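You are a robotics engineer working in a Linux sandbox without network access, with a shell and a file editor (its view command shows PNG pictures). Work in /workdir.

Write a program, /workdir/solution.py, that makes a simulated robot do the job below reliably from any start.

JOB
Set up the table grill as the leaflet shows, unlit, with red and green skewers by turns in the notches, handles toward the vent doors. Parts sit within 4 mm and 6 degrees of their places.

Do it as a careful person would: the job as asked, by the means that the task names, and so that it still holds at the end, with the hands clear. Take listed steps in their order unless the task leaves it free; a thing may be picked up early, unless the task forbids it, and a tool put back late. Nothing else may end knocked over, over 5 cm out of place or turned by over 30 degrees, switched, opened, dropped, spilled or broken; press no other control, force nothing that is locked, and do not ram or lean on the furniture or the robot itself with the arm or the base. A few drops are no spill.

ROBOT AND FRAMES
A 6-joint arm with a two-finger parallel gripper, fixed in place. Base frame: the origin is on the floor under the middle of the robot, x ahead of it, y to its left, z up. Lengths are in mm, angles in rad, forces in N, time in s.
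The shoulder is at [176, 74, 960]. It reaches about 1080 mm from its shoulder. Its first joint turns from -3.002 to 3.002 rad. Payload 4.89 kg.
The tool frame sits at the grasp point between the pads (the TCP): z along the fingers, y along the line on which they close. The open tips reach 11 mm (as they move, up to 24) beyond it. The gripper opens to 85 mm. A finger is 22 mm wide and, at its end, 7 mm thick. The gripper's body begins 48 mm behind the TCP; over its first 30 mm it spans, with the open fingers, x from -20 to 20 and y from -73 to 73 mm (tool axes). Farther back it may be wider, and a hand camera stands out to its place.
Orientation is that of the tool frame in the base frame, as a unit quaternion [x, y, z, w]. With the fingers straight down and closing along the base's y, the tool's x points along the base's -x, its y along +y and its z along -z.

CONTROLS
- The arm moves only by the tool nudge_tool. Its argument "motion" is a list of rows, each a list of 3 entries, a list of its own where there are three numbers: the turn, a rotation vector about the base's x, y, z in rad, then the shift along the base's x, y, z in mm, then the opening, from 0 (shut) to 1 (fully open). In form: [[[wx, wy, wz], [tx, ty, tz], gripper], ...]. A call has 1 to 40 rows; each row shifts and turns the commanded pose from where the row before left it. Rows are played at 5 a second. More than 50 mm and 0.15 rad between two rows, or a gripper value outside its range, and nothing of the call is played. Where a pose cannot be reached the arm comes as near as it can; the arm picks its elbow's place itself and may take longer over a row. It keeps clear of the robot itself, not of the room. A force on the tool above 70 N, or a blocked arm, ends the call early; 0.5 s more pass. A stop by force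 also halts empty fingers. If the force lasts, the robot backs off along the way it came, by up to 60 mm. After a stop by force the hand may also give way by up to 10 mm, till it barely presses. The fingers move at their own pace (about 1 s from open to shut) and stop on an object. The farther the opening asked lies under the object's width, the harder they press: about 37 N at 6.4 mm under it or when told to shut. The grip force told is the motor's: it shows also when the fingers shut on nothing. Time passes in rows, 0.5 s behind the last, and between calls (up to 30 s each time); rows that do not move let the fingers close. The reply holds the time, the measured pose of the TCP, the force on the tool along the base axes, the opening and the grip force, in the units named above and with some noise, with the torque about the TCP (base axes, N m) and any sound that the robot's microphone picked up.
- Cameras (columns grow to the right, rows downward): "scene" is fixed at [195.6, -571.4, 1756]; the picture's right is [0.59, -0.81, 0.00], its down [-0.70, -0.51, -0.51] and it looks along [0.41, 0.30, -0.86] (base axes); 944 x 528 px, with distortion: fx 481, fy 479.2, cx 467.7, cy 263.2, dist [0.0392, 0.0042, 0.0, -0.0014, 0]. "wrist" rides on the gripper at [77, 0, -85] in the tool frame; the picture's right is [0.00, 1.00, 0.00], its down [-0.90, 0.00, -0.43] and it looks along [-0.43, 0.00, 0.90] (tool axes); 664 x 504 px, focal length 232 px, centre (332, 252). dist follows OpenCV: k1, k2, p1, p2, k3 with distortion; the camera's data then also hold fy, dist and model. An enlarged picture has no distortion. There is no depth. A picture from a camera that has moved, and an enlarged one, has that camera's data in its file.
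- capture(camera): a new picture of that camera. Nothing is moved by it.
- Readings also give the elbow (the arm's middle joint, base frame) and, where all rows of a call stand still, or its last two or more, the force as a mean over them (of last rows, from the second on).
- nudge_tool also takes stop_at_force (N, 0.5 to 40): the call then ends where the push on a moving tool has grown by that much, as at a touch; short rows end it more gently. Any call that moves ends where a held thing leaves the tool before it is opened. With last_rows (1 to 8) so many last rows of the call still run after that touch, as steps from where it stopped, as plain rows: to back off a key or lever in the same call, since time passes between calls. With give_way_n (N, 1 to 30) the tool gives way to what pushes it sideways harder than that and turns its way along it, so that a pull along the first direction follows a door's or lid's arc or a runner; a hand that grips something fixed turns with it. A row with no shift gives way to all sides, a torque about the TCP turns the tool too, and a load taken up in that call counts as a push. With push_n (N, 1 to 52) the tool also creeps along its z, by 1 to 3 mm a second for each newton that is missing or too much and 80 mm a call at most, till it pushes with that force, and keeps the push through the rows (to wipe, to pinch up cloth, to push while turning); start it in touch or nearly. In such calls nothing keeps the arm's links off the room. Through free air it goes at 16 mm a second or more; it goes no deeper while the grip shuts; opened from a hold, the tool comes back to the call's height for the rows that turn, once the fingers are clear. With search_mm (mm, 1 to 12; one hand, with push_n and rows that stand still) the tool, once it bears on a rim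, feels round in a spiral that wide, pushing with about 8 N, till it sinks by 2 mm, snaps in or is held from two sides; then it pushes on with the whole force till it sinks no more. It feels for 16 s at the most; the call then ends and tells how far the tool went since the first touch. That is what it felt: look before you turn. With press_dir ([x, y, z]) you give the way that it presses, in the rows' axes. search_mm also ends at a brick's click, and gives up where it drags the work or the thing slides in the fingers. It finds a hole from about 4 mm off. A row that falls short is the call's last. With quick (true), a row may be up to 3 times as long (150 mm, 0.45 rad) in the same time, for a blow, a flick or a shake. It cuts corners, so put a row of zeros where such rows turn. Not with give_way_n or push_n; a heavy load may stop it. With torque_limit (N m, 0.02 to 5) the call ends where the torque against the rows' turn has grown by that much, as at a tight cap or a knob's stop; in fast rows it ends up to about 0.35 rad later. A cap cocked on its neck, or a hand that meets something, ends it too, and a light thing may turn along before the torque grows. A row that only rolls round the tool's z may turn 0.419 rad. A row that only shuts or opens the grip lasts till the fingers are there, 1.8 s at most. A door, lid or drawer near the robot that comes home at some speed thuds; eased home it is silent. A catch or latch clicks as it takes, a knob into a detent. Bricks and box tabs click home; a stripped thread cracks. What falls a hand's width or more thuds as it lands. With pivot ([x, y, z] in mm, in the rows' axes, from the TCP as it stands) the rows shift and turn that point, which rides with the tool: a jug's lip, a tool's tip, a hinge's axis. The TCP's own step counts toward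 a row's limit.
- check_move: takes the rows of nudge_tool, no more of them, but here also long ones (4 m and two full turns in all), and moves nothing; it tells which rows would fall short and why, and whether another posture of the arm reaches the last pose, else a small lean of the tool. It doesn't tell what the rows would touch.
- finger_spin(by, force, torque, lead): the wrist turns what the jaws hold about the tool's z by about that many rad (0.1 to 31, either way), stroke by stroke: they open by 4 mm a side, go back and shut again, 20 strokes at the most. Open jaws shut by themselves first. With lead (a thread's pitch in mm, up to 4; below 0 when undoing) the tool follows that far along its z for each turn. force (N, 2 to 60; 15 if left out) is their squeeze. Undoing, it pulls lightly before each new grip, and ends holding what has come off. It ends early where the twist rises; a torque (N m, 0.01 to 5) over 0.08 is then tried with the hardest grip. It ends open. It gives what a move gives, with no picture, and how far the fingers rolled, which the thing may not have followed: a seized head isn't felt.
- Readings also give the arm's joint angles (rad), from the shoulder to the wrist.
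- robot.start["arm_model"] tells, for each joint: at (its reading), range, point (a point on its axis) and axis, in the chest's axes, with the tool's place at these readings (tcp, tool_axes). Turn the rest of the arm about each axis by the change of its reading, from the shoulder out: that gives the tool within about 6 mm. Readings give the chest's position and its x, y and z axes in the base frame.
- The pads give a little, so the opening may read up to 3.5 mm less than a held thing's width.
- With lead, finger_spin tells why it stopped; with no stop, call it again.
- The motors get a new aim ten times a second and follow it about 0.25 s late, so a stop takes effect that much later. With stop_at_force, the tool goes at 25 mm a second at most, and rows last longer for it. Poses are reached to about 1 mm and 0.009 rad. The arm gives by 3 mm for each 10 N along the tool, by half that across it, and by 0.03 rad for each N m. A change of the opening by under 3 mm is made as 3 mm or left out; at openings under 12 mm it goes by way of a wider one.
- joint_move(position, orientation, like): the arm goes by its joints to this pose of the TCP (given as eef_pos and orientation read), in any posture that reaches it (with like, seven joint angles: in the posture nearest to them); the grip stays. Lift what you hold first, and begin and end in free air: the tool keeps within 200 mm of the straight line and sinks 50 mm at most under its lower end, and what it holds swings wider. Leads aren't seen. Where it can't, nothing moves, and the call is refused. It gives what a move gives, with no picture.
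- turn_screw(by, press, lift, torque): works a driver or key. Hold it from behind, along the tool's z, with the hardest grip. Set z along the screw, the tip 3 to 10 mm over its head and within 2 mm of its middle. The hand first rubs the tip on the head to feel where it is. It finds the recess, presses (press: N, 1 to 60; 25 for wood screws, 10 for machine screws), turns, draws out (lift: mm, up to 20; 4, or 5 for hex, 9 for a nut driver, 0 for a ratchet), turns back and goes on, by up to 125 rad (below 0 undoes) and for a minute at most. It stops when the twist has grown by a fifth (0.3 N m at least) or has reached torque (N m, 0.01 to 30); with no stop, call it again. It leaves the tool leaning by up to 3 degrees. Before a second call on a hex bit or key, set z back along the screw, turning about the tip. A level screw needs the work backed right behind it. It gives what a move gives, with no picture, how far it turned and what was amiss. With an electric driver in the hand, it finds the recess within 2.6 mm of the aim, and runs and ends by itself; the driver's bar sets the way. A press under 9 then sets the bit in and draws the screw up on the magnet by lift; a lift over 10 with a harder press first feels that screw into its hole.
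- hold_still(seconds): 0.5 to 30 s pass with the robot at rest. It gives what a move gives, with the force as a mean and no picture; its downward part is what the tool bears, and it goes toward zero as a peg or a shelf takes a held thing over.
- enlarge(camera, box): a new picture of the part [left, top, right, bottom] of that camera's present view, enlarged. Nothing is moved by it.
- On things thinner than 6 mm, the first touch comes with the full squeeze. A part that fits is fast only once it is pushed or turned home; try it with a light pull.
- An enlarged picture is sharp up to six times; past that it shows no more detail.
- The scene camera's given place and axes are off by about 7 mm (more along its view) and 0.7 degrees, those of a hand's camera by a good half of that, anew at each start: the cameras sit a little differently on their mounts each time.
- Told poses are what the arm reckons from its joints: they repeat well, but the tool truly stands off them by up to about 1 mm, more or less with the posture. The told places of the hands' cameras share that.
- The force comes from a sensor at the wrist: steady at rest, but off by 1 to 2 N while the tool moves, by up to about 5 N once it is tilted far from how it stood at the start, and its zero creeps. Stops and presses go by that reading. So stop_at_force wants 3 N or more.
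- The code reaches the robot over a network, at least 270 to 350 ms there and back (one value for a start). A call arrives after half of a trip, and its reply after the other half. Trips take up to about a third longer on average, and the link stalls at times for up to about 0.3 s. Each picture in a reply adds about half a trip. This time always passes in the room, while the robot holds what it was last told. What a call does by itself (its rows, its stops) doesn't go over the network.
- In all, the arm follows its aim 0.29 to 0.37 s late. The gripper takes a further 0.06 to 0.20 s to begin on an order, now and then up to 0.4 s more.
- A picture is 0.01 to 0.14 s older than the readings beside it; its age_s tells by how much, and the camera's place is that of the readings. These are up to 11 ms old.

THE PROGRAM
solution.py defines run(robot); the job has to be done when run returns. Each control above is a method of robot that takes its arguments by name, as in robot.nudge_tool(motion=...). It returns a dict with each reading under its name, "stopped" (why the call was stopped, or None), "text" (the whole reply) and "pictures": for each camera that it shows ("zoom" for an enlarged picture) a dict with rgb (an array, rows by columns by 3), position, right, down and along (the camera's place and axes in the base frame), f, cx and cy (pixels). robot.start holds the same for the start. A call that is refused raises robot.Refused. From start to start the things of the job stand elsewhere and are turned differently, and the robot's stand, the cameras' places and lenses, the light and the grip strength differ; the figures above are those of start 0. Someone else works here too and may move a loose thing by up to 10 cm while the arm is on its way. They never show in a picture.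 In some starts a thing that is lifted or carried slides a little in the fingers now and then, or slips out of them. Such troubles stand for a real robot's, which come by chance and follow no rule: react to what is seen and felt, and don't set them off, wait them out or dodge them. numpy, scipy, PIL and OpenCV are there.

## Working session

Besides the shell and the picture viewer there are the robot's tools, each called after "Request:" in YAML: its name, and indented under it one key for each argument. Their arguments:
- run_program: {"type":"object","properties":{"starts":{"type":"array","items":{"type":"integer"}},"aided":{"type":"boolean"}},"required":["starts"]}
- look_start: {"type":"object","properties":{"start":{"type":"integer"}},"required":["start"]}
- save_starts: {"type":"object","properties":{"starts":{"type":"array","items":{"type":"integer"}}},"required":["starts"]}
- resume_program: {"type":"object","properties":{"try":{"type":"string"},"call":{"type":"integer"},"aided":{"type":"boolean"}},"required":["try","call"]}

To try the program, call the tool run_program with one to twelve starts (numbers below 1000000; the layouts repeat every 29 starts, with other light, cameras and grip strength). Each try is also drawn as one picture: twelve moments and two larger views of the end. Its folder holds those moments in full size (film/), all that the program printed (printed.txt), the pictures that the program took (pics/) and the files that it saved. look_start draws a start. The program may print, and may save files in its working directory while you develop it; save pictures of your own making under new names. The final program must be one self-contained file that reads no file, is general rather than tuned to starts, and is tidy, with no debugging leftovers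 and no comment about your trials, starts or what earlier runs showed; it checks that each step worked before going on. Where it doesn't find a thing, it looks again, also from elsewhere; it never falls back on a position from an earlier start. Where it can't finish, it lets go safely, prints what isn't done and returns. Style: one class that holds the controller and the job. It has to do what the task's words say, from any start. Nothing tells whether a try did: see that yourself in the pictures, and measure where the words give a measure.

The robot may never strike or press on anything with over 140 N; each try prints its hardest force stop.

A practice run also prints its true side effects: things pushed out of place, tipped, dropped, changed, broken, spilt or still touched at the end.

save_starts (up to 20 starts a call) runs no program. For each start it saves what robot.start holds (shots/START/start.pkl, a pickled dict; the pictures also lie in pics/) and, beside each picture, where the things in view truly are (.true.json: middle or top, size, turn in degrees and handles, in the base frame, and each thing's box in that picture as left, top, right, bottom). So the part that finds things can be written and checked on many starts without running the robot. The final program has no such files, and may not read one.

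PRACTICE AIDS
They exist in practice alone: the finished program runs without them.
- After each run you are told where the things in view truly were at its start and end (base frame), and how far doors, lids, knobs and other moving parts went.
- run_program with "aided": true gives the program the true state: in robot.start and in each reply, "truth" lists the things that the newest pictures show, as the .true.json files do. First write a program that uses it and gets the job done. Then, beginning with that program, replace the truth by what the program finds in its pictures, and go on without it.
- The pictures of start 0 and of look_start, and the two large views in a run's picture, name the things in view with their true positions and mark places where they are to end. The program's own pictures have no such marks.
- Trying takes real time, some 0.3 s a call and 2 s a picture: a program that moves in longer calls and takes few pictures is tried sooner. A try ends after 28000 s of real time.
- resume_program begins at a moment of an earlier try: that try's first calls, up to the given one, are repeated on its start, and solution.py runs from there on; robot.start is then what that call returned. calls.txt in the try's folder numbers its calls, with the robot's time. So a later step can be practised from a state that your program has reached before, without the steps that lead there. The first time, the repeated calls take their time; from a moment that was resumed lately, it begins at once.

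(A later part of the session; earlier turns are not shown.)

```bash
cd /workdir && sed -n 1,345p src/c_job.py
```

```text
# ---------------------------------------------------------------- the job

CRUISE, SKIM = RIM + 42, 75.0
WORKPLACE = (-570, 540, -270, 270)
HIDEOUTS = [Record(middle=(-340, -140, 25), outlooks=((-50, 30, 280), (0, 45, 280), (50, 30, 280)),
                   area=(-440, -240, -200, -80), floors=(0,)),
            Record(middle=(0, 0, 80), outlooks=((-60, 15, 300), (0, 0, 300), (60, 15, 300)),
                   area=(-190, 190, -130, 150), floors=(0, 55, 82, RIM, RIM + 12))]
NUDGES = [(0, 0), (0, -0.8), (0, 0.8), (0.8, 0), (-0.8, 0)]
GOES = 8


class GrillJob:
    """Controls the arm and works through the leaflet. A setback raises RuntimeError and the step starts anew."""

    def __init__(self, robot):
        self.robot = robot
        start = robot.start
        self.shoulder = np.array(start["chest position"], float) + start["arm_model"]["point"][0]
        self.lens = make_view(start["pictures"]["wrist"])
        self.mount, self.biases = np.eye(4), [np.zeros(3)]
        self.opening = FULL_OPENING
        self.grill = self.held = None
        self.grill_moved = False
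        self.things, self.failed = [], []
        self.side = 0
        self.note(start)

    # ------------------------------------------------------------ moving

    def note(self, reply):
        self.reading = np.array(reply["eef_pos"], float)
        self.tool = pose(Rotation.from_quat(reply["orientation"]).as_matrix(),
                         self.reading + np.mean(self.biases, axis=0))
        self.width, self.squeeze = reply["gripper_width"], reply["gripper_force"]
        return reply.get("stopped")

    def rows(self, start, path, pace):
        """Rows along a path of poses, pace mm long at the most."""
        rows = []
        for a, b in zip([start, *path], path):
            turned, moved = spin(a, b), b[:3, 3] - a[:3, 3]
            count = int(max(norm(turned) / 0.14, norm(moved) / pace)) + 1
            rows += [[(turned / count).tolist(), (moved / count).tolist(), self.opening / FULL_OPENING]] * count
        return rows

    def play(self, rows, **options):
        """Plays rows; tells why they were stopped, if they were."""
        for first in range(0, len(rows), 40):
            stopped = self.note(self.robot.nudge_tool(motion=rows[first:first + 40], **options))
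            if self.held and (self.width < self.held.grip.width - 5 or self.squeeze < 1):
                kind, self.held = self.held.thing.kind, None
                raise RuntimeError(f"the {kind} slipped out of the fingers")
            if stopped:
                return stopped
        return None

    def move(self, *path, pace=45.0):
        stopped = self.play(self.rows(self.tool, [*path, path[-1]], pace))
        if stopped or apart(self.tool, path[-1])[0] > 8:
            raise RuntimeError(f"the arm didn't get there ({stopped})")

    def set_jaws(self, opening):
        self.opening = float(np.clip(opening, 0, FULL_OPENING))
        self.play(self.rows(self.tool, [self.tool] * 2, 1))

    def settle(self, goal, tolerance, point=(0, 0, 0)):
        """Moves to a pose near by, until a point of the tool frame is that close to its place."""
        for _ in range(5):
            miss = carry(goal, point) - carry(self.tool, point)
            if norm(miss[:2]) < tolerance and abs(miss[2]) < 1.5 and apart(goal, self.tool)[1] < 0.6 * tolerance:
                return
            self.move(goal, pace=20)

    def lower(self, *legs, force=6.0):
        """Goes straight down by legs of (mm, mm a row) until it touches; tells whether it did."""
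        rows = [row for depth, pace in legs if abs(depth) > 0.2
                for row in self.rows(self.tool, [raised(self.tool, -depth)], pace)]
        return bool(self.play(rows, stop_at_force=force))

    def headroom(self, points):
        """How far points must rise to pass over the loose parts and, where they are near it, the grill."""
        if self.grill is None:
            return 0.0
        x, y, z = carry(inv(self.grill), points).T
        beside = np.hypot(np.maximum(np.abs(x) - 140, 0), np.maximum(np.abs(y - 10) - 130, 0))
        return (np.interp(beside, (40, 110), (CRUISE, SKIM)) - z).max()

    def route(self, start, goal, held=None):
        """Poses that lead over everything from start to goal, or None."""
        hand = hand_model(round(held.grip.width if held else FULL_OPENING))
        loads = [(hand, np.eye(4))] + ([(held.thing.shape, held.frame)] if held else [])
        points = np.vstack([carry(frame, np.vstack([body.corners, body.skin[::8]])) for body, frame in loads])
        tall = [thing for thing in self.things if thing.kind == "leaflet"]
        for extra, way in itertools.product((0, 70), crossings(start, goal)):
            way = [raised(p, max(0, extra + self.headroom(carry(p, points)))) for p in way]
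            if all(self.wrist_room(p) > 0 for p in way[1:]) and \
                    all(self.gap(body, p @ frame, tall) > 12 for p in way[1::2] for body, frame in loads):
                return way
        return None

    def travel(self, goal):
        """Goes up, across and down to a pose."""
        legs = [self.route(self.tool, goal, self.held)]
        if legs[0] is None and self.grill is not None:
            hub = self.grill @ shift(0, -60, CRUISE + 90) @ turn("z", 90) @ DOWN
            legs = [self.route(self.tool, hub, self.held), self.route(hub, goal, self.held)]
        if None in legs:
            raise RuntimeError("no way leads there")
        way = [p for leg in legs for p in leg]
        spills = self.held is not None and self.held.thing.kind == "glaze pot"
        self.move(way[0], *way, way[-1], goal, pace=20 if spills else 42)

    # ------------------------------------------------------------ room to move

    def gap(self, body, frame, things):
        """The least distance between a body at this pose and the things, up to 15 mm."""
        least = 15.0
        for thing in things:
            if least > 0:
                least = distance(body, thing.shape, inv(thing.frame) @ frame, least)
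        return least

    def wrist_room(self, tool):
        """How far the wrist stays from the table, the grill and the leaflet; below 0 out of reach."""
        arm = posture(tool, self.shoulder)
        if arm is None or self.grill is None:
            return -1.0 if arm is None else np.inf
        return min([arm.joints[:, 2].min() - self.grill[2, 3]] + [
            depths(thing.shape.solid, carry(inv(thing.frame), arm.joints)).min()
            for thing in self.things if thing.kind in ("grill", "leaflet")]) - WRIST_RADIUS - 10

    def room(self, tool, opening, things):
        """How far the hand and the wrist stay from the table and the things; below 0 out of reach."""
        hand, wrist = hand_model(round(opening)), self.wrist_room(tool)
        if wrist < 0:
            return wrist
        above_table = carry(tool, hand.corners)[:, 2].min() - self.grill[2, 3] + MAT_THICKNESS
        return min(wrist, above_table, self.gap(hand, tool, things))

    def parts(self):
        return [thing for thing in self.things if thing.kind in GRIPS]

    def others(self, *left_out):
        return [thing for thing in self.things if not any(thing is other for other in left_out)]

    def missing(self):
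        """For each kind, how many parts have no known place."""
        return {kind: sum(s.kind == kind for s in STEPS) - sum(t.kind == kind for t in self.things) for kind in GRIPS}

    # ------------------------------------------------------------ looking

    def photo(self, points):
        """A picture of the hand camera, enlarged to these points."""
        size = np.array(self.lens.rgb.shape[1::-1], float)
        self.lens.camera = self.tool @ CAMERA @ self.mount
        pixels = np.clip(project(self.lens, points), 0, size)
        half = size / 2 * np.clip(((np.ptp(pixels, axis=0) + 24) / size).max(), 0.2, 1)
        middle = np.clip((pixels.min(0) + pixels.max(0)) / 2, half, size - half)
        if half[0] > 0.45 * size[0]:
            picture = self.robot.capture(camera="wrist")["pictures"]["wrist"]
        else:
            box = np.r_[middle - half, middle + half].round().astype(int).tolist()
            picture = self.robot.enlarge(camera="wrist", box=box)["pictures"]["zoom"]
        view = make_view(picture, self.mount, self.width)
        self.biases = [*self.biases[-7:], view.tool[:3, 3] - self.reading]
        self.tool = view.tool.copy()
        return view

    def look(self, target, radius, away, side=0, zenith=15):
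        """Looks at a place from the robot's side, or so many degrees round from it."""
        toward = heading(self.shoulder - target) + side
        choices = itertools.product((0, -15, 15, -30, 30, -60, 60), (0, 12, -12, 24, 36), (1, 0.85, 1.2))
        for round_by, more, scale in sorted(choices, key=lambda c: abs(c[0]) / 3 + abs(c[1]) + 60 * abs(c[2] - 1)):
            eye = shift(*target) @ turn("z", toward + round_by) @ turn("y", zenith + more) @ shift(z=away * scale)
            tool = eye @ turn("z", -90) @ turn("x", 180) @ inv(CAMERA)
            if posture(raised(tool, 10), self.shoulder) and (
                    self.grill is None or self.room(tool, FULL_OPENING, self.things) > 14):
                self.travel(tool)
                if self.opening < FULL_OPENING:
                    self.set_jaws(FULL_OPENING)
                return self.photo(carry(eye, block(-radius, radius, -radius, radius, 0, 0) - away * scale * UP))
        raise RuntimeError("found no place to look from")

    def look_round(self, grill, outlooks, radius=150, middle=(0, 0, 80)):
        """Looks from outlooks of (degrees round from the grill's front, degrees from above, distance)."""
        target = carry(grill, middle)
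        front = heading(-grill[:3, 1]) - heading(self.shoulder - target)
        return [self.look(target, radius, away, front + side, zenith) for side, zenith, away in outlooks]

    def covers(self, *left_out):
        return [(thing.shape.solid, thing.frame, 0.3) for thing in self.others(*left_out) if thing.kind != "leaflet"]

    def record(self, kind, frame):
        return Record(kind=kind, shape=MODELS[kind], frame=frame, step=None, sure=False, score=1.0)

    def find_grill(self):
        """Finds the grill from afar, looking again from elsewhere while that fails."""
        picture = self.robot.start["pictures"]["scene"]
        for attempt in range(4):
            chart = make_chart([make_view(picture)], np.eye(4), (0, 1100, -1000, 1000), 6)
            guess = sweep(MODELS["rim"], chart, attempt // 2 + 1, (710, 750, 790))[-1].frame
            target = np.r_[guess[:2, 3], 860]
            if self.measure_grill(target):
                return
            self.look(carry(turn("z", (-45, 45)[attempt % 2]), target), 260, 400)
            picture = self.robot.capture(camera="scene")["pictures"]["scene"]
        raise RuntimeError("didn't find the grill")

    def measure_grill(self, target):
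        """Fits the grill near a place, and the hand camera's mount with it; tells whether it is there."""
        views = [self.look(target, 260, 400, side, 20) for side in (-35, 35)]
        chart = make_chart(views, shift(*target[:2]), (-120, 120, -120, 120), 4, margin=160)
        grill = sweep(MODELS["rim"], chart, 1, range(674, 830, 8))[0].frame
        grill = refine(MODELS["rim"], grill, views, [], (9, 9, 9, 1e-3, 1e-3, 5), (9, 6, 4, 3))
        views += self.look_round(grill, ((75, 25, 300), (0, 55, 270), (-75, 25, 300), (0, 0, 300)))
        grill, mount = calibrate(views, grill, self.mount, (9, 9, 7, 5, 4, 3, 2, 1.5, 1, 1))
        if agreement(MODELS["grill"], grill, views[2:], []) < 0.5:
            return False
        placed = [thing for thing in self.things if thing.step]
        for thing in placed:
            thing.frame = grill @ inv(self.grill) @ thing.frame
        self.grill, self.mount, self.things = grill, mount, [self.record("grill", grill), *placed]
        return True

    def sight_grill(self, views, covers):
        """Where the grill stands as seen from these views, which takes out the arm's own error."""
        return refine(MODELS["grill"], self.grill, views, covers, (1, 1, 0.4, 0.03, 0.03, 0.25), (2.5, 1.5, 1, 1))

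    def outlines(self):
        return [(thing.shape.bodies, thing.frame) for thing in self.things if thing.kind in ("grill", "leaflet")]

    def survey(self):
        """Looks the whole workplace over and finds what is not yet in its seat."""
        self.take_stock([self.look(carry(self.grill, (x, -10, 0)), 290, 430, self.side, zenith)
                         for x, zenith in ((380, 4), (170, 22), (-40, 4), (-250, 22), (-400, 10))])

    def take_stock(self, views):
        self.things = [thing for thing in self.things if thing.step or thing.kind not in GRIPS]
        for kind, area in (("mat", (-120, 120, -120, 120)), ("leaflet", (-450, 450, 170, 450))):
            if not any(thing.kind == kind for thing in self.things):
                chart = make_chart(views, self.grill, area, 6, self.outlines(), 480)
                frame = sweep(MODELS[kind], chart, 1)[0].frame
                frame = refine(MODELS[kind], frame, views, self.covers(), (9, 9, 0.1, 0.01, 0.01, 3), (12, 8, 5, 3, 2))
                self.things.append(self.record(kind, frame))
        chart = make_chart(views, self.grill, WORKPLACE, 2.5, self.outlines())
        for thing in self.detect(chart, self.missing(), (0, -MAT_THICKNESS), self.parts(), 0.3 if self.side else 0.42):
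            thing.sure = self.level(thing) and thing.score > 0.5
            self.things.append(thing)

    def search(self, kind, hideout):
        """Looks for lost parts of a kind where the survey shows little: in the doors' stands or at the grill."""
        views = self.look_round(self.grill, hideout.outlooks, 200, hideout.middle)
        chart = make_chart(views, self.grill, hideout.area, 2.5)
        known = [thing for thing in self.things if thing.kind == kind]
        self.things += self.detect(chart, {kind: self.missing()[kind]}, hideout.floors, known, 0.45)

    def detect(self, chart, wanted, floors, known, least):
        """Up to so many things of each kind that the chart shows besides the known ones, the surest first."""
        def best(limit):
            found = []
            for thing in sorted(guesses, key=lambda guess: -guess.score):
                if thing.score > limit and sum(other.kind == thing.kind for other in found) < wanted[thing.kind] \
                        and not any(overlap(thing, other) for other in known + found):
                    found.append(thing)
            return found

        guesses, covers = [], self.covers()
        for kind in [kind for kind in MODELS if wanted.get(kind)]:
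            shape = MODELS[kind]
            for guess in sweep(shape, chart, wanted[kind] + 2, floors, 2 + len(shape.rests), known + best(0.62)):
                frame = refine(shape, guess.frame, chart.views, covers, (4, 4, 5, 8, 8, 6), (5, 3, 2, 1.5, 1))
                thing = self.record(kind, frame)
                thing.score = guess.score ** 0.25 * self.merit(shape, frame, chart.views, covers) ** 0.75
                guesses.append(thing)
        return best(least)

    def level(self, thing):
        """Lays a thing's pose flat on the board if it is all but so; tells whether it is."""
        shape = thing.shape
        frame = max((thing.frame @ twin for twin in shape.twins), key=lambda twin: twin[2, 2] - 1e-3 * twin[0, 0])
        thing.frame, rest = frame, shape.rests[0]
        flat = shift(*frame[:2, 3], self.grill[2, 3]) @ turn("z", heading(frame[:3, 0])) @ rest
        if thing.kind == "vent door" or norm(carry(flat, shape.corners) - carry(frame, shape.corners), axis=1).max() > 5:
            return False
        thing.frame = flat
        return True

    def merit(self, shape, frame, views, covers):
        """The pictures' agreement with a pose, less where the thing would reach into the table."""
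        sunk = self.grill[2, 3] - MAT_THICKNESS - carry(frame, shape.corners)[:, 2].min()
        return agreement(shape, frame, views, covers) * np.interp(sunk, (2, 8), (1, 0.3))

    def fit(self, thing, views, starts, spread, axes=None):
        """The best of the fits from several start poses, the first of which is the likeliest, and its merit."""
        covers = self.covers(thing)
        frames = [refine(thing.shape, start, views, covers, spread, axes=axes) for start in starts]
        scores = [self.merit(thing.shape, frame, views, covers) for frame in frames]
        best = int(np.argmax(np.array(scores) - 0.04 * (np.arange(len(frames)) > 0)))
        return frames[best], scores[best]

    def locate(self, thing):
        """Fits a thing anew from two sides, and gives those views; forgets it if it isn't there."""
        shape = thing.shape
        middle = carry(thing.frame, shape.middle)
        views = [self.look(middle, shape.radius + 45, 150 + shape.radius, self.side + side, 25) for side in (-45, 45)]
        self.things = self.others(thing)
        x, y, _ = carry(inv(self.grill), middle)
        chart = make_chart(views, self.grill, (x - 40, x + 40, y - 40, y + 40), 2.0)
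        floors = {0, -MAT_THICKNESS, max(0, round(carry(inv(self.grill) @ thing.frame, shape.corners)[:, 2].min()))}
        starts = [thing.frame] + [guess.frame for guess in sweep(shape, chart, 2, floors, 8, self.parts())]
        thing.frame, thing.score = self.fit(thing, views, starts, (4, 4, 4, 8, 8, 6))
        if thing.score < 0.36:
            raise RuntimeError(f"the {thing.kind} isn't where it was")
        self.things.append(thing)
        self.level(thing)
        thing.sure = True
        return views

    def seated(self, thing, step, views, most=2.8):
        """Whether the pictures show a thing within so many mm of a step's seat, and turned as little."""
        grill = self.sight_grill(views, self.covers())
        seat = nearest_twin(thing.shape, grill @ step.seat, thing.frame)
        starts = [seat] + [seat @ shift(*5.0 * side * way) for way in np.eye(3)[:2] for side in SIDES]
        lean = 2 if step.kind == "vent door" else 0.1
        frame, score = self.fit(thing, views, starts, (3, 3, 0.1 + lean / 4, lean, 0.1, 3), pose(grill[:3, :3], seat[:3, 3]))
        if len(views) > 1:
            frame, score = self.fit(thing, views, [frame, raised(seat, 5), thing.frame], (2, 2, 1, 1, 1, 2))
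        mm, degrees = offset(thing.shape, frame, seat)
        thing.frame, thing.score = self.grill @ inv(grill) @ frame, score
        thing.step = step if score > 0.3 and mm < most and degrees < most + 1.8 else None
        return thing.step is not None

    # ------------------------------------------------------------ planning

    def leeway(self, tool, width, things, margins, heights):
        """The opening that leaves the most room on the way up from a pose, and that room."""
        best = Record(room=0.0, opening=None)
        for margin in margins:
            opening, room = min(width + 2 * margin, FULL_OPENING), max(margin, 2.0)
            for height in heights:
                if room > best.room:
                    room = min(room, self.room(raised(tool, height), opening, things))
```

```bash
cd /workdir && sed -n 346,700p src/c_job.py; cat src/dev_base.py; cat tmp/e2.py
```

```text
            if room > best.room:
                best = Record(room=room, opening=opening)
        return best

    def strain(self, tool, height):
        """The cost of a pose from which the tool must be able to rise so far."""
        arm = posture(tool, self.shoulder)
        if arm is None or posture(raised(tool, height), self.shoulder) is None or slant(-tool[:3, 2]) > 72:
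            return np.inf
        return 0.25 * abs(arm.roll) + 3 * max(0.0, abs(arm.roll) - 2.6) + 5 * max(0.0, abs(arm.bend - 1.5) - 0.9)

    def plan(self, thing, grips, goals, others):
        """The cheapest grip that takes a thing and lets it go at one of the goals, or None."""
        @functools.lru_cache(maxsize=None)
        def entry(index):
            grip = grips[index]
            tool = thing.frame @ grip.taken
            way = self.leeway(tool, grip.width, others, (7, 4.5, 3), (0, 12, 30, 60))
            if way.room > 1:
                way.room = min(way.room, self.room(tool, grip.width, others) + 1,
                               2 * self.gap(hand_model(round(way.opening)), tool, [thing]))
            return way

        options = []
        for index, grip in enumerate(grips):
            tool = thing.frame @ grip.taken
            price = grip.cost + self.strain(tool, 80)
            price += sum(2 / (1 + max(apart(tool, other)) / 10) for other in self.failed)
            if price < np.inf:
                options += [(price + goal.cost + self.strain(goal.frame @ grip.held, goal.rise), index, goal)
                            for goal in goals]
        best = Record(cost=1e9, squeeze=0.0, grip=None)
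        for price, index, goal in sorted(options, key=lambda option: option[0]):
            if price + 0.7 + 0.8 * best.squeeze > best.cost:
                break
            grip, way_in = grips[index], entry(index)
            for lift in goal.lifts if way_in.room > 1.2 else ():
                if price + 5 / way_in.room + 0.8 * best.squeeze > best.cost:
                    break
                way_out = self.leeway(raised(goal.frame @ grip.held, lift), grip.width, others, goal.margins, (0, 12, 35))
                squeeze = 5 / max(way_out.room, 1e-3) + 0.25 * lift
                cost = price + 5 / way_in.room + squeeze
                if way_out.room > 1.2 and cost < best.cost and goal.usable() and self.route(
                        thing.frame @ grip.taken, goal.frame @ grip.held, self.hold(thing, grip)):
                    best = Record(cost=cost, squeeze=squeeze, grip=grip, goal=goal, lift=lift, entry=way_in, exit=way_out)
        return best if best.grip else None

    def hold(self, thing, grip, opening=None):
        return Record(thing=thing, grip=grip, frame=inv(grip.held), origin=thing.frame, opening=opening)

    def seating(self, thing, step, others):
        """A plan that takes a thing to a step's seat, or None."""
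        goals = [Record(frame=self.grill @ step.seat @ twin, rise=step.mouth + 30, lifts=step.lifts, margins=step.margins,
                        cost=0.0, usable=lambda: True) for twin in thing.shape.twins if twin[2, 2] > 0.99]
        others = [other for other in others if not (other.step and other.kind == step.kind == "log")]
        return self.plan(thing, GRIPS[thing.kind], goals, others)

    def staging(self, thing, step, others):
        """A plan that lays a thing on a free place from which it can be taken better, or None."""
        shape, grips, around = thing.shape, GRIPS[thing.kind], range(0, 360, 30)
        standing = [other for other in others if other.kind != "mat"]
        spots = [self.grill @ shift(x, y) for x in (-340, -240, 240, 340) for y in (-120, -25, 70)]
        spots = [spot for spot in spots if self.gap(MODELS["glaze pot"], spot, standing) > 14]
        goals = []

        def offer(spots, yaws, release, rest, cost, checked=True):
            for spot, yaw in itertools.product(spots, yaws):
                landed = self.record(thing.kind, spot @ turn("z", yaw) @ rest)
                if self.gap(shape, raised(landed.frame, 12), others) > 10:
                    usable = functools.partial(self.seating, landed, step, others) if checked else lambda: True
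                    goals.append(Record(frame=spot @ turn("z", yaw) @ release, landed=landed.frame, rise=60, lifts=(0,),
                                        margins=(5, 3, 2), cost=cost, usable=functools.lru_cache(maxsize=None)(usable)))

        if thing.kind == "vent door":
            grips = EDGE_GRIPS + grips
            for lean in (50, 40, 32, 25):
                offer(spots, around, shift(0, -27, 0.8) @ turn("x", -lean), ON_BACK, (50 - lean) / 15)
            offer(spots, around, ON_BACK, ON_BACK, 2)
            offer(spots, (-30, 0, 30), shape.rests[0], shape.rests[0], 12, checked=False)
        else:
            offer(spots, around, shape.rests[0], shape.rests[0], 0.5)
        if thing.kind in ("ash pan", "fire grate"):
            offer([raised(self.grill, RIM)], (90, -90), np.eye(4), np.eye(4), 0)
        return self.plan(thing, grips, goals, others)

    def swinging(self, thing, step, others):
        """A stroke of the narrow fingers that swings a skewer's handle round to where it can be taken, or None."""
        strokes = []
        for side, degrees, yaw, lean in itertools.product(SIDES, (25, 35, 45), (0, 180), LEANS[:5]):
            beside = shift(-side * 20, -97, -5.5) @ turn("z", yaw) @ turn("y", lean) @ DOWN @ shift(z=-tip_reach(4))
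            path = [thing.frame @ turn("z", side * a) @ beside for a in np.linspace(0, degrees + 3, 6)]
            room = min(self.room(raised(tool, height), 4, others) for tool in path[::5] for height in (0, 12, 30, 60))
            landed = self.record(thing.kind, thing.frame @ turn("z", side * degrees))
            if room > 1.5 and self.gap(thing.shape, raised(landed.frame, 5), others) > 2:
                cost = self.strain(path[0], 80) + self.strain(path[-1], 80) + 5 / room + 0.02 * abs(lean)
                strokes.append(Record(cost=cost + 0.02 * degrees, path=path, landed=landed))
        for stroke in sorted(strokes, key=lambda stroke: stroke.cost):
            plan = self.seating(stroke.landed, step, others) if stroke.cost < np.inf else None
            if plan and plan.entry.room > 3:
                return stroke
        return None

    # ------------------------------------------------------------ handling

    def confirm(self, thing):
        """Checks from where the hand is that a thing still lies as it did."""
        if self.opening < FULL_OPENING:
            self.set_jaws(FULL_OPENING)
        view = self.photo(carry(thing.frame, thing.shape.corners))
        frame, score = self.fit(thing, [view], [thing.frame], (2.5, 2.5, 0.5, 0.5, 0.5, 2.5))
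        if score < 0.3 or offset(thing.shape, frame, thing.frame)[0] > 5:
            raise RuntimeError(f"the {thing.kind} has moved")
        thing.frame = frame

    def descend(self, goal, opening):
        """Brings the empty fingers straight down to a pose, by touch."""
        self.set_jaws(opening)
        self.settle(raised(goal, 42), 1.0)
        self.lower((self.tool[2, 3] - goal[2, 3], 5))
        if self.tool[2, 3] > goal[2, 3] + 2.5:
            raise RuntimeError("the fingers touched something on their way down")

    def pick(self, thing, plan):
        """Takes a thing and lifts it a little. Food is held just firmly enough."""
        grip, thing.sure = plan.grip, False
        self.failed.append(thing.frame @ grip.taken)
        self.travel(raised(thing.frame @ grip.taken, 65))
        self.confirm(thing)
        self.descend(thing.frame @ grip.taken, plan.entry.opening)
        self.set_jaws(grip.width - 0.8 if grip.gentle else 0)
        while grip.gentle and self.squeeze < 3.2 and self.opening > grip.width - 3:
            self.set_jaws(self.opening - 0.3)
        if not -5 < self.width - grip.width < 2.5 or self.squeeze < 2:
            self.set_jaws(plan.entry.opening)
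            raise RuntimeError(f"the fingers didn't get the {thing.kind}")
        self.failed.pop()
        self.things, self.held = self.others(thing), self.hold(thing, grip, plan.entry.opening)
        self.move(raised(self.tool, 25), pace=9)

    def regard(self, *also):
        """Sees how the thing sits in the fingers, unless they hide it, in a picture that also shows these points."""
        held = self.held
        view = self.photo(np.vstack([carry(self.tool @ held.frame, held.thing.shape.corners), *also]))
        if not held.grip.gentle:
            pads = view.tool @ shift(z=tip_reach(held.grip.width) - 6)
            pads = pads @ turn("y", np.degrees(np.arctan2(-pads[2, 0], -pads[2, 2])))
            slides = itertools.product(((0, 0, 0), (0, 0, 5), (-5, 0, 0), (5, 0, 0)), (0, -3, 3, -9, 9, -16, 16))
            starts = [pads @ shift(*slide) @ turn("y", a) @ inv(pads) @ view.tool @ held.frame for slide, a in slides]
            level_play = 0.6 if held.thing.kind == "log" else 2
            frame, score = self.fit(held.thing, [view], starts, (level_play, 0.3, 2, 0.5, 3, 0.5), pads)
            if score > 0.25:
                held.frame = inv(view.tool) @ frame
        return view

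    def aim(self, seat):
        """Where the grill stands as seen from over a seat, with a thing in the hand."""
        views = [self.regard(carry(seat, block(-70, 70, -40, 40, 0, 30)))]
        if views[0].f > 1.2 * self.lens.f:
            views.append(self.photo(carry(self.grill, MODELS["grill"].corners)))
        covers = [(self.held.thing.shape.solid, views[0].tool @ self.held.frame, -1.0), *self.covers()]
        grill = self.sight_grill(views, covers)
        self.grill_moved = agreement(MODELS["grill"], grill, views, covers) < 0.3
        if self.grill_moved:
            raise RuntimeError("the grill isn't where it was")
        return grill

    def insert(self, step, plan):
        """Brings the held thing over its seat, aims by sight and lowers it by touch."""
        local = inv(self.grill) @ plan.goal.frame
        aside = pose(place=self.grill[:3, 1] * step.standoff)
        self.travel(raised(aside @ plan.goal.frame @ inv(self.held.frame), step.mouth + 14))
        for dx, dy in NUDGES:
            for _ in range(3):
                seat = self.aim(plan.goal.frame) @ shift(dx, dy) @ local
                goal = seat @ inv(self.held.frame)
                above = raised(aside @ goal, step.mouth + 6)
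                mm, degrees = apart(self.tool, above)
                self.move(above, pace=20)
                if mm < 3 and degrees < 1 or not step.tight:
                    break
            self.settle(raised(goal, step.mouth + 3), 0.35 if step.tight else 0.6, self.held.frame[:3, 3])
            depth = self.tool[2, 3] - goal[2, 3] + (-plan.lift if plan.lift and step.tight else 2)
            first = min(depth, 7) if step.tight else 0
            last = min(depth - first, 5 if step.tight else 5 + plan.lift)
            self.lower((first, 1.5), (depth - first - last, 5), (last, 1.5), force=5)
            if self.tool[2, 3] - goal[2, 3] < plan.lift + 2.5:
                return
            self.move(raised(goal, step.mouth + 6), pace=10)
        raise RuntimeError(f"the {step.kind} doesn't go in")

    def set_down(self, frame):
        """Lays the held thing down by touch."""
        self.travel(raised(frame @ inv(self.held.frame), 30))
        self.regard()
        self.settle(raised(frame @ inv(self.held.frame), 25), 0.8)
        self.lower((19, 4), (6, 1.5), force=4)

    def release(self, opening, square=False):
        """Opens the fingers, squares up the thing with a second pinch if asked, and takes them up and away."""
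        thing, width = self.held.thing, self.held.grip.width
        thing.frame, thing.sure, self.held = self.tool @ self.held.frame, False, None
        self.things.append(thing)
        self.set_jaws(opening)
        if square:
            self.set_jaws(width - 3)
            self.set_jaws(opening)
        if self.squeeze > 0.6:
            self.set_jaws(opening + 3)
        self.lower((-18, 5))
        self.move(raised(self.tool, max(45, self.grill[2, 3] + RIM + 30 - self.tool[2, 3])), pace=20)
        self.set_jaws(FULL_OPENING)

    # ------------------------------------------------------------ the steps

    def place(self, thing, step, plan):
        self.pick(thing, plan)
        self.insert(step, plan)
        self.release(plan.exit.opening, square=step.kind == "log")
        self.seated(thing, step, [self.photo(carry(thing.frame, 1.5 * thing.shape.corners))])

    def lay_ready(self, thing, plan):
        self.pick(thing, plan)
        self.set_down(plan.goal.frame)
        self.release(plan.exit.opening)
        thing.frame = plan.goal.landed

    def swing(self, thing, stroke):
        thing.sure = False
        self.travel(raised(stroke.path[0], 65))
        self.descend(stroke.path[0], 4)
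        self.play(self.rows(self.tool, stroke.path[1:], 5), stop_at_force=6)
        back = min(stroke.path[:-1], key=lambda tool: abs(apart(tool, self.tool)[0] - 10))
        self.move(raised(back, 1), raised(back, 60), pace=20)
        thing.frame = stroke.landed.frame

    def install(self, step):
        """One go at a step: its part ends in the seat, or ready for the next go."""
        self.recover()
        seat = carry(self.grill @ step.seat, MODELS[step.kind].middle)
        if self.missing()[step.kind]:
            self.survey()
        for hideout in HIDEOUTS:
            if self.missing()[step.kind]:
                self.search(step.kind, hideout)
        loose = [(norm(carry(thing.frame, thing.shape.middle) - seat), thing) for thing in self.things
                 if thing.kind == step.kind and not thing.step]
        if not loose:
            raise RuntimeError(f"found no {step.kind}")
        loose.sort(key=lambda pair: pair[0])
        astray = loose[0][0] < 18
        loose = [thing for _, thing in loose[:1 if astray else None]]
        if astray and self.seated(loose[0], step, self.locate(loose[0]), 3.0):
            return
        for thing in loose:
            if not thing.sure:
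                self.locate(thing)
            plan = self.seating(thing, step, self.others(thing))
            if plan:
                return self.place(thing, step, plan)
        for thing in loose:
            plan = self.staging(thing, step, self.others(thing))
            if plan:
                return self.lay_ready(thing, plan)
            thing.sure = False
            if "skewer" in step.kind:
                self.locate(thing)
                stroke = self.swinging(thing, step, self.others(thing))
                if stroke:
                    return self.swing(thing, stroke)
        if astray:
            loose[0].step = step
            return
        raise RuntimeError(f"found no way to take the {step.kind}")

    def recover(self):
        """Lays a held thing back where it was taken, and measures the grill anew if it has moved."""
        if self.held:
            opening = self.held.opening
            self.set_down(self.held.origin)
            self.release(opening)
        if self.grill_moved:
            if not self.measure_grill(carry(self.grill, (0, 0, RIM))):
                raise RuntimeError("didn't find the grill again")
            self.grill_moved = False

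    def done(self, step):
        return any(thing.step is step for thing in self.things)

    def complete(self, steps):
        """Does the steps in their order; tells whether all are done."""
        for step in steps:
            for go in range(GOES):
                self.side = (0, 0, -30, 30)[go % 4]
                if not self.done(step):
                    self.attempt(self.install, step)
            if not self.done(step):
                return False
        return True

    def review(self, steps, outlooks):
        """Looks again at the parts of these steps; those that have left their seats count as loose."""
        views = self.look_round(self.grill, outlooks)
        for thing in self.parts():
            if any(thing.step is step for step in steps):
                self.seated(thing, thing.step, views, 3.3)

    def withdraw(self):
        """Lets go of a held thing where it finds a hold, and takes the hand up and clear."""
        if self.held:
            opening = self.held.opening
            self.lower((self.tool[2, 3] - self.grill[2, 3], 5))
            self.release(opening)
        self.move(raised(self.tool, max(0.0, self.headroom(carry(self.tool, hand_model(85).corners)))))

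    def attempt(self, action, *arguments):
        """Runs an action and reports a setback."""
        try:
            action(*arguments)
        except (RuntimeError, self.robot.Refused) as setback:
            print(f"Setback: {setback}")

    def build(self):
        self.find_grill()
        if self.complete(BASE + FUEL):
            self.attempt(self.review, FUEL, ((-70, 14, 230), (70, 14, 230)))
            if self.complete(FUEL + TRIM):
                self.attempt(self.review, TRIM, ((70, 25, 270), (0, 50, 250), (-70, 25, 270)))
                self.complete(TRIM)

    def work(self):
        for action in (self.build, self.recover, self.withdraw):
            self.attempt(action)
        left = [step.kind for step in STEPS if not self.done(step)]
        print("Not done: " + ", ".join(left) if left else "The grill is set up.")


def run(robot):
    GrillJob(robot).work()


# ======== DEV
import pickle, time, json, traceback
np.set_printoptions(suppress=True,precision=2,linewidth=200)
def six(T): return np.r_[T[:3,3],np.degrees(spin(np.eye(4),T))].round(2)
class Spy:
    def __init__(s,robot):
        s.robot=robot; s.start=robot.start; s.Refused=robot.Refused; s.n=0; s.truth=robot.start.get('truth'); s.last=robot.start; s.log=[]
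    def __getattr__(s,name):
        f=getattr(s.robot,name)
        def call(**kw):
            r=f(**kw); s.n+=1
            if r.get('truth'): s.truth=r['truth']
            if 'eef_pos' in r: s.last=r
            s.log.append((name,kw,{k:v for k,v in r.items() if k!='pictures'}))
            if r.get("stopped") and "as was asked" not in r["stopped"]: say('    [%d] stopped:'%s.n,r['stopped'][:110],r.get('contact_force'),r.get('ft_torque'))
            for l in r['text'].split('\n'):
                if 'sound' in l.lower() or 'heard' in l.lower(): say('    [%d]'%s.n,l)
            return r
        return call
    def save(s): pickle.dump(s.log,open('log.pkl','wb'))
LOG=open('dev.txt','w')
def say(*a): LOG.write(' '.join(map(str,a))+chr(10)); LOG.flush()
class Dev(GrillJob):
    def G(s,T): return six(inv(s.grill)@T)
    def tag(s): return f"[{s.robot.n} t{s.robot.last.get('clock',0):.0f}]"
    def find_grill(s):
        super().find_grill(); pickle.dump((s.grill,s.mount),open('cal.pkl','wb'))
    def snap(s):
        pickle.dump(dict(n=s.robot.n,grill=s.grill,mount=s.mount,biases=s.biases,opening=s.opening,things=[(t.kind,t.frame,next((i for i,q in enumerate(STEPS) if q is t.step),None),t.sure) for t in s.things]),open(f'snap{s.robot.n:04d}.pkl','wb'))
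    def install(s,step):
        s.snap(); say(s.tag(),'INSTALL',step.kind,six(step.seat)[:2])
        try: return super().install(step)
        except RuntimeError as e: say(s.tag(),'   SETBACK',e); raise
    def take_stock(s,views):
        super().take_stock(views); say(s.tag(),' stock',' '.join(f"{t.kind[:5]}:{t.score:.2f}" for t in s.parts() if not t.step))
    def search(s,kind,h):
        n=len(s.things); super().search(kind,h); say(s.tag(),' search_grill',[(s.G(t.frame),round(t.score,2)) for t in s.things[n:]])
    def locate(s,thing):
        try: return super().locate(thing)
        finally: say(s.tag(),' locate',s.G(thing.frame),round(thing.score,2))
    def swing(s,thing,stroke):
        say(s.tag(),' swing',round(stroke.cost,1),s.G(thing.frame),s.G(stroke.landed.frame),'lean',round(slant(-stroke.path[0][:3,2]))); super().swing(thing,stroke)
    def confirm(s,thing):
        f=thing.frame
        try: super().confirm(thing)
        finally: say(s.tag(),' approach',round(s.lastscore,2),six(inv(f)@thing.frame))
    def pick(s,thing,p):
        a=thing.frame@p.grip.taken; b=p.goal.frame@p.grip.held; f=thing.frame
        say(s.tag(),f" plan c{p.cost:.1f} w{p.grip.width} lean {slant(-a[:3,2]):.0f}/{slant(-b[:3,2]):.0f} roll {posture(a,s.shoulder).roll:.1f}/{posture(b,s.shoulder).roll:.1f} in {p.entry.room:.1f} out {p.exit.room:.1f}@{p.exit.opening:.0f} lift {p.lift} at",s.G(f)[:3])
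        super().pick(thing,p); say(s.tag(),' picked width',s.width,'cmd',round(s.opening,1),'N',s.squeeze)
    lastscore=0
    def fit(s,thing,views,starts,spread,axes=None):
        r=super().fit(thing,views,starts,spread,axes); s.lastscore=r[1]; return r
    def sight_grill(s,views,covers):
        r=super().sight_grill(views,covers); s.gscore=agreement(MODELS['grill'],r,views,covers); return r
    def regard(s,*a):
        h=s.held.frame; r=super().regard(*a); pads=shift(z=tip_reach(s.held.grip.width)-6)
        if not s.held.grip.gentle: say(s.tag(),' regard',round(s.lastscore,2),'slide',six(inv(pads)@s.held.frame@inv(h)@pads))
        return r
    def aim(s,seat):
        r=super().aim(seat); say(s.tag(),' grill',round(s.gscore,2),s.G(r)[[0,1,2,5]]); return r
    def lower(s,*legs,**k):
        a=s.tool; r=super().lower(*legs,**k)
        if r or s.held: say(s.tag(),' lower',r,round(sum(l[0] for l in legs),1),'went',(s.grill[:3,:3].T@(s.tool[:3,3]-a[:3,3])).round(1),'F',s.robot.last['contact_force'],*(['thing',s.G(s.tool@s.held.frame)] if s.held else []))
        return r
    def seated(s,thing,step,views,*a):
        r=super().seated(thing,step,views,*a); seat=s.grill@step.seat
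        say(s.tag(),' seated',thing.kind,len(views),r,round(thing.score,2),six(inv(seat)@nearest_twin(thing.shape,thing.frame,seat))); return r
    def release(s,o,**k):
        super().release(o,**k); s.released=len(s.robot.log)
    def review(s,*a):
        s.snap(); return super().review(*a)
NAMES={'charcoal log':'log','notched rail':'rail','tuna skewer':'red skewer','leek skewer':'green skewer'}
def verdict(spy,j):
    if not spy.truth: return
    n0=getattr(j,'released',0); spy.capture(camera='scene'); T=[]
    for name,kw,r in spy.log[n0:][::-1]:
        for t in r.get('truth') or []:
            if not any(t['name']==u['name'] and norm(np.array(t['centre'])-u['centre'])<8 for u in T): T.append(t)
    g=[t for t in T if t['name']=='table grill'][0]; out=[]
    d=np.array(g['centre'])-carry(j.grill,(0,25,55)); say('grill error',-d.round(1))
    G=shift(*(d-np.clip(d,-.3,.3)*(1,1,0)))@j.grill; R=[]
    for st in STEPS:
        want=carry(st.seat,MODELS[st.kind].middle)*1
        if st.kind=='log': want[1]=np.sign(want[1])*20
        ts=[(carry(inv(G),t['centre'])-want,t) for t in T if NAMES.get(t['name'],t['name'])==st.kind]
        ts=[p for p in ts if norm(p[0])<18]
        if not ts: out.append(st.kind[:3]+' ?'); continue
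        d,t=min(ts,key=lambda p:norm(p[0])); yaw=(t['yaw']-g['yaw']+90)%180-90
        R.append((st.kind,want,d,yaw,t['tilt'])); pickle.dump(R,open('verdict.pkl','wb'))
        out.append(f"{st.kind[:3]} {norm(d):.1f}"+(f"{d.round(1).tolist()}" if norm(d)>2.2 else '')+(f" y{yaw:.0f}" if abs(yaw)>1.5 and st.kind not in('log','glaze pot') else '')+(f" t{t['tilt']}" if t['tilt']%90>3 else ''))
    say('VERDICT',' | '.join(out))
def print(*a): say('  PRINT',*a)
def run(robot):
    robot=Spy(robot); j=Dev(robot)
    try: j.work()
    except Exception: traceback.print_exc()
    try: verdict(robot,j)
    except Exception: say(traceback.format_exc())
    robot.save()
```

View /workdir/start0/pics/000_scene.png

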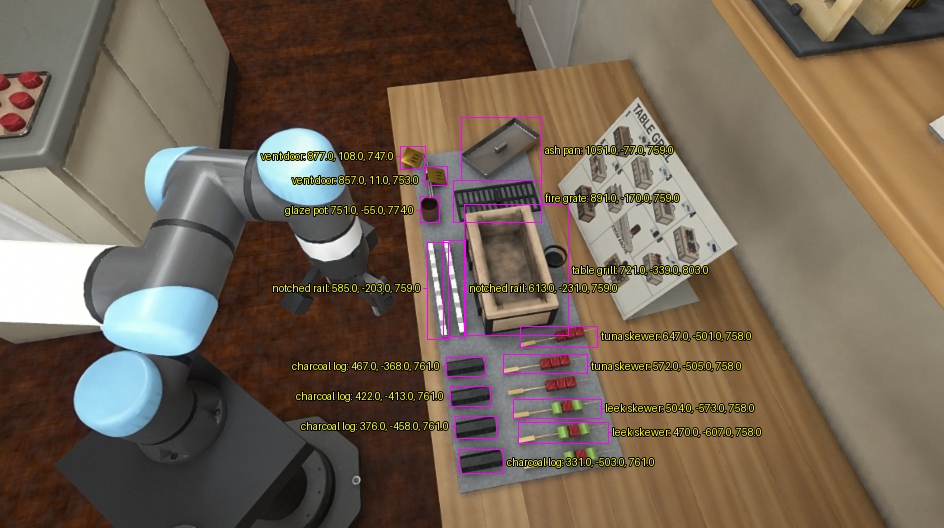

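```bash
cd /workdir && ls runs | tail -20; cat tmp/rep.sh; cat tmp/dv.sh; cat tmp/lg.py; cat tmp/sh.py; cat tmp/t15.py; cat tmp/dev.py; cat tmp/t22.py
```

```text
014_start4
014_start7
015_start0
015_start18
015_start4
015_start7
016_start0
016_start18
016_start4
016_start7
017_start1
017_start18
017_start4
017_start7
018_start11
018_start3
018_start30
018_start5
018_start8
018_start9
#!/bin/bash
# rep.sh RUN: setbacks and verdicts
for d in /workdir/runs/$(printf %03d $1)_start*; do echo "== ${d##*_}"; grep -h "SETBACK\|VERDICT\|Traceback\|PRINT\|stopped:\|seated.*False\|search_grill\|sound\|heard" $d/dev.txt | grep -v "PRINT Setback" | cut -c1-${2:-420}; cat $d/printed.txt | tail -5; done
#!/bin/bash
# dv.sh RUN S from to
awk -v a=$3 -v b=$4 '{n=$0; sub(/^ *\[/,"",n); n=n+0; if(n>=a&&n<=b) print}' /workdir/runs/$(printf %03d $1)_start$2/dev.txt | sed 's/^ *\[\([0-9]*\) t[0-9]*\]/\1/; s/  */ /g; s/\[ /[/g' | cut -c1-${5:-170}
import sys,pickle,numpy as np
run,s=int(sys.argv[1]),int(sys.argv[2])
log=pickle.load(open(f'/workdir/runs/{run:03d}_start{s}/log.pkl','rb')); off=log[0][2].get('first',0)
for a in sys.argv[3:]:
    lo,hi=map(int,(a.split('-')*2)[:2])
    for n in range(lo,hi+1):
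        name,kw,r=log[n-1-off]
        if 'eef_pos' in r:
            m=kw.get('motion'); print(n,name[:5],len(m) if m else '',np.sum([x[1] for x in m],0).round(1) if m else '',round(m[-1][2]*85,1) if m else '','|',r['eef_pos'],'w',r['gripper_width'],r['gripper_force'],'F',r['contact_force'],r['ft_torque'],(r.get('stopped') or '')[:60])
# sh.py RUN S COLS SCALE calls/a-b ... -> m.png
import sys,glob,pickle
from mont import mont
def callpics(run,s):
    d=f'/workdir/runs/{run:03d}_start{s}'
    log=pickle.load(open(d+'/log.pkl','rb'))
    off=log[0][2].get('first',0) if log else 0
    calls=[i+1+off for i,(n,k,r) in enumerate(log) if n in('capture','enlarge')]
    files=[f for f in sorted(glob.glob(d+'/pics/*.png'),key=lambda f:int(f.split('/')[-1].split('_')[0])) if not f.split('/')[-1].startswith('000')][-len(calls):]
    return dict(zip(calls,files))
if __name__=='__main__':
    run,s,cols,scale=int(sys.argv[1]),int(sys.argv[2]),int(sys.argv[3]),float(sys.argv[4]); M=callpics(run,s); out=[]
    for a in sys.argv[5:]:
        lo,hi=(a.split('-')*2)[:2]; out+=[(n,f) for n,f in M.items() if int(lo)<=n<=int(hi)]
    print([n for n,f in out]); mont([f for n,f in out],'/workdir/tmp/m.png',cols,scale)
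exec(open('dev.py').read())
def restore(run,s,n):
    d=pickle.load(open(rdir(run,s)+f'/snap{n:04d}.pkl','rb')); j=GrillJob(Fake(s)); j.grill,j.mount,j.biases=d['grill'],d['mount'],d['biases']
    for k,f,st,u in d['things']:
        t=j.record(k,f); t.step=None if st is None else STEPS[st]; t.sure=u; j.things.append(t)
    log=pickle.load(open(rdir(run,s)+'/log.pkl','rb')); off=log[0][2].get('first',0)
    j.note([r for a,b,r in log[:n-off] if 'eef_pos' in r][-1]); return j
if __name__=='__main__':
    j=restore(9,10,128); th=[t for t in j.things if t.kind=='vent door' and not t.step][0]
    p=j.staging(th,STEPS[7],j.others(th)); goal=raised(th.frame@p.grip.taken,65)
    hub = j.grill @ shift(0, -60, CRUISE + 90) @ turn("z", 90) @ DOWN
    print(posture(j.tool,j.shoulder).roll,posture(goal,j.shoulder).roll,j.route(j.tool,hub) is None,j.route(hub,goal) is None)
    C=hand_model(85).corners
    for way in crossings(hub,goal):
        way=[raised(q,max(0,j.grill[2,3]+CRUISE-carry(q,C)[:,2].min())) for q in way]
        print([None if a is None else (round(a.roll,1),round(a.bend,1)) for a in [posture(q,j.shoulder) for q in way[::max(1,len(way)//8)]+way[-1:]]])
import sys, glob, json, pickle, time
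exec(open('/workdir/src/a_models.py').read()); exec(open('/workdir/src/b_vision.py').read())
from mont import mont
np.set_printoptions(suppress=True,precision=2,linewidth=170)
def pic(run,n):
    f=glob.glob(f'/workdir/runs/{run:03d}_*/pics/{n:03d}_*.png')[0]
    c=json.load(open(f[:-4]+'.json')); c['rgb']=cv2.imread(f)[...,::-1]; return c
def overlay(view,items,covers=()):
    im=(255*(view.rgb[...,::-1]/255)**.7).astype(np.uint8).copy()
    for it in items:
        shape,frame=it[:2]; col=it[2] if len(it)>2 else (0,255,0)
        pts,_,ok=outline(shape.edges,frame,view.camera[:3,3]); pts=pts[ok]
        for u in project(view,pts[in_sight(view,pts,[(shape.solid,frame,.6),*covers])]):
            cv2.circle(im,tuple((u*16).astype(int)),14,col,-1,cv2.LINE_AA,4)
    return im
def true_grill(s):
    g=json.load(open(f'/workdir/shots/{s}/pics/000_scene.true.json'))['things'][0]
    return shift(*g['centre'][:2],748)@turn('z',g['yaw'])@shift(0,-25,0)
def six(T): return np.r_[T[:3,3],np.degrees(spin(np.eye(4),T))].round(2)
def rdir(run,s): return f'/workdir/runs/{run:03d}_start{s}'
def pics(run,s):
    out={}
    for f in sorted(glob.glob(rdir(run,s)+'/pics/*.png')):
        n=int(f.split('/')[-1][:3])
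        if n==0 or 'scene' in f: continue
        c=json.load(open(f[:-4]+'.json')); c['rgb']=cv2.imread(f)[...,::-1]; out[n]=c
    return out
def sheet(run,s,ns,cols=3,scale=1.0,out='/workdir/tmp/m.png'):
    mont([glob.glob(rdir(run,s)+f'/pics/{n:03d}_*.png')[0] for n in ns],out,cols,scale)
exec(open('/workdir/src/c_job.py').read())
class Fake:
    def __init__(s,n): s.start=pickle.load(open(f'/workdir/shots/{n%29}/start.pkl','rb'))
def job(run,s):
    j=GrillJob(Fake(s)); j.grill,j.mount=pickle.load(open(rdir(run,s)+'/cal.pkl','rb')); j.things=[j.record('grill',j.grill)]; return j
NAMES={'charcoal log':'log','notched rail':'rail','tuna skewer':'red skewer','leek skewer':'green skewer'}
def truths(run,s):
    out=[]
    for name,kw,r in pickle.load(open(rdir(run,s)+'/log.pkl','rb')):
        for t in r.get('truth') or []:
            if not any(t['centre']==u['centre'] for u in out): out.append(t)
    return out
def versus(thing,T):
    c=carry(thing.frame,thing.shape.middle)
    ts=[t for t in T if NAMES.get(t['name'],t['name'])==thing.kind]
    if not ts: return None
    t=min(ts,key=lambda t:norm(c-t['centre'])); return c-t['centre'],slant(thing.frame[:3,2])-t['tilt']%(90 if thing.kind=='log' else 999)
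from sh import callpics
def cpic(run,s,n):
    f=callpics(run,s)[n]; c=json.load(open(f[:-4]+'.json')); c['rgb']=cv2.imread(f)[...,::-1]; return c
exec(open('t15.py').read().split("if __name__")[0])
sh=MODELS['vent door']; ims=[]
for s,snap,ns,f6 in ((8,199,(202,204),[-391.75,-208.58,-3.37,44.18,52.13,111.06]),(9,201,(204,206),[-352.12,-188.7,0.58,37.18,62.24,108.1])):
    j=restore(18,s,snap); F=j.grill@twist(np.r_[f6[:3],np.radians(f6[3:])])
    th=min((t for t in j.things if t.kind=='vent door'),key=lambda t:apart(t.frame,F)[0]); j.things=j.others(th); cov=j.covers()
    views=[make_view(cpic(18,s,n),j.mount,85) for n in ns]
    x,y,_=carry(inv(j.grill)@F,sh.middle); chart=make_chart(views,j.grill,(x-40,x+40,y-40,y+40),2.0)
    gs=sweep(sh,chart,2,(0,-8),8,j.parts())
    for g in gs[:8]:
        f=refine(sh,g.frame,views,cov,(4,4,4,8,8,6)); print(s,round(float(g.score),2),six(inv(j.grill)@g.frame).round(),six(inv(j.grill)@f).round(),round(agreement(sh,f,views,cov),2))
    rng=np.random.default_rng(0); best=[]
    for k in range(300):
        r=sh.rests[rng.integers(5)]; r=shift(*-carry(r,sh.middle)[:2])@r
        st=j.grill@shift(x+rng.normal(0,14),y+rng.normal(0,14),0)@turn('z',rng.uniform(0,360))@r
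        f=refine(sh,st,views,cov,(8,8,8,15,15,15),(12,8,5,3,2,1.5,1)); best.append((agreement(sh,f,views,cov),f))
    best.sort(key=lambda p:-p[0]); print([round(b[0],2) for b in best[:10]]); f=best[0][1]; print(six(inv(j.grill)@f),'tilt',slant(f[:3,1]),'xtilt',90-slant(f[:3,0]),carry(inv(j.grill)@f,sh.corners)[:,2].round())
    ims+=[cv2.resize(overlay(v,[(sh,f)],cov),None,fx=.55,fy=.55,interpolation=cv2.INTER_AREA) for v in views]
cv2.imwrite('m.png',np.hstack(ims))
```

```bash
cd /workdir && bash tmp/rep.sh 018 170; cat tmp/mock.py
```

```text
== start*
# offline smoke test of solution.py (dev build) with a kinematic mock and no vision: mock.py RUN S...
import sys,os,pickle,glob,time
os.makedirs('/workdir/tmp/mock',exist_ok=True); os.chdir('/workdir/tmp/mock')
exec(open('/workdir/solution.py').read())
class Mock:
    class Refused(Exception): pass
    def __init__(s,n):
        s.start=pickle.load(open(f'/workdir/shots/{n%29}/start.pkl','rb')); s.w=85; s.f=0; s.t=0; s.want=None
        s.T=pose(Rotation.from_quat(s.start['orientation']).as_matrix(),s.start['eef_pos'])
    def reply(s): return dict(eef_pos=s.T[:3,3].tolist(),orientation=Rotation.from_matrix(s.T[:3,:3]).as_quat().tolist(),gripper_width=s.w,gripper_force=s.f,contact_force=[0,0,0],stopped=None,text='',clock=s.t)
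    def nudge_tool(s,motion,**k):
        assert 1<=len(motion)<=40
        for w,t,g in motion:
            assert norm(w)<=.15 and norm(t)<=50 and 0<=g<=1
            s.T=pose(Rotation.from_rotvec(w).as_matrix()@s.T[:3,:3],s.T[:3,3]+t); s.t+=.2
        s.w=g*85; s.f=0; s.t+=.9
        if s.want and s.w<s.want: s.w,s.f=s.want,20
        return s.reply()
    def capture(s,camera,**k):
        C=s.T@CAMERA; p=dict(rgb=np.zeros((60,80,3)),f=30,cx=40,cy=30,position=C[:3,3],right=C[:3,0],down=C[:3,1],along=C[:3,2]); s.t+=.6
        return dict(pictures={'wrist':p,'zoom':p},text='')
    enlarge=capture
agreement=lambda *a: .8
refine=lambda shape,start,*a,**k: start
sweep=lambda *a,**k: []
B=Dev if 'Dev' in globals() else GrillJob
class M(B):
    def find_grill(s):
        s.grill,_=pickle.load(open(f'/workdir/runs/{RUN:03d}_start{S}/cal.pkl','rb')); s.things=[s.record('grill',s.grill)]
    def take_stock(s,views):
        if len(s.things)>1: return
        s.things=[]
        for k,f,_,u in pickle.load(open(sorted(glob.glob(f'/workdir/runs/{RUN:03d}_start{S}/snap*.pkl'))[0],'rb'))['things'] if RUN>8 else [(k,f,0,u) for k,f,u in pickle.load(open(f'/workdir/tmp/stock{S}.pkl','rb'))]: s.things.append(s.record(k,f)); s.things[-1].sure=u
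    def pick(s,thing,p): R.want=None; s.w=p.grip.width; super().pick(thing,p)
    def descend(s,*a): super().descend(*a); R.want=getattr(s,'w',None); s.w=None
    def release(s,o,**k): R.want=None; super().release(o,**k)
RUN=int(sys.argv[1])
for S in map(int,sys.argv[2:]):
    R=Mock(S); t=time.time(); j=M(Spy(R) if 'Spy' in globals() else R); j.work(); sys.stdout.write("%s %s %s %s %s %s %s\n"%(S,'done',sum(j.done(s) for s in STEPS),'sim',round(R.t),'cpu',round(time.time()-t)))tmp/rep.sh: line 3: printf: 018: invalid octal number
grep: /workdir/runs/001_start*/dev.txt: No such file or directory
cat: '/workdir/runs/001_start*/printed.txt': No such file or directory
```

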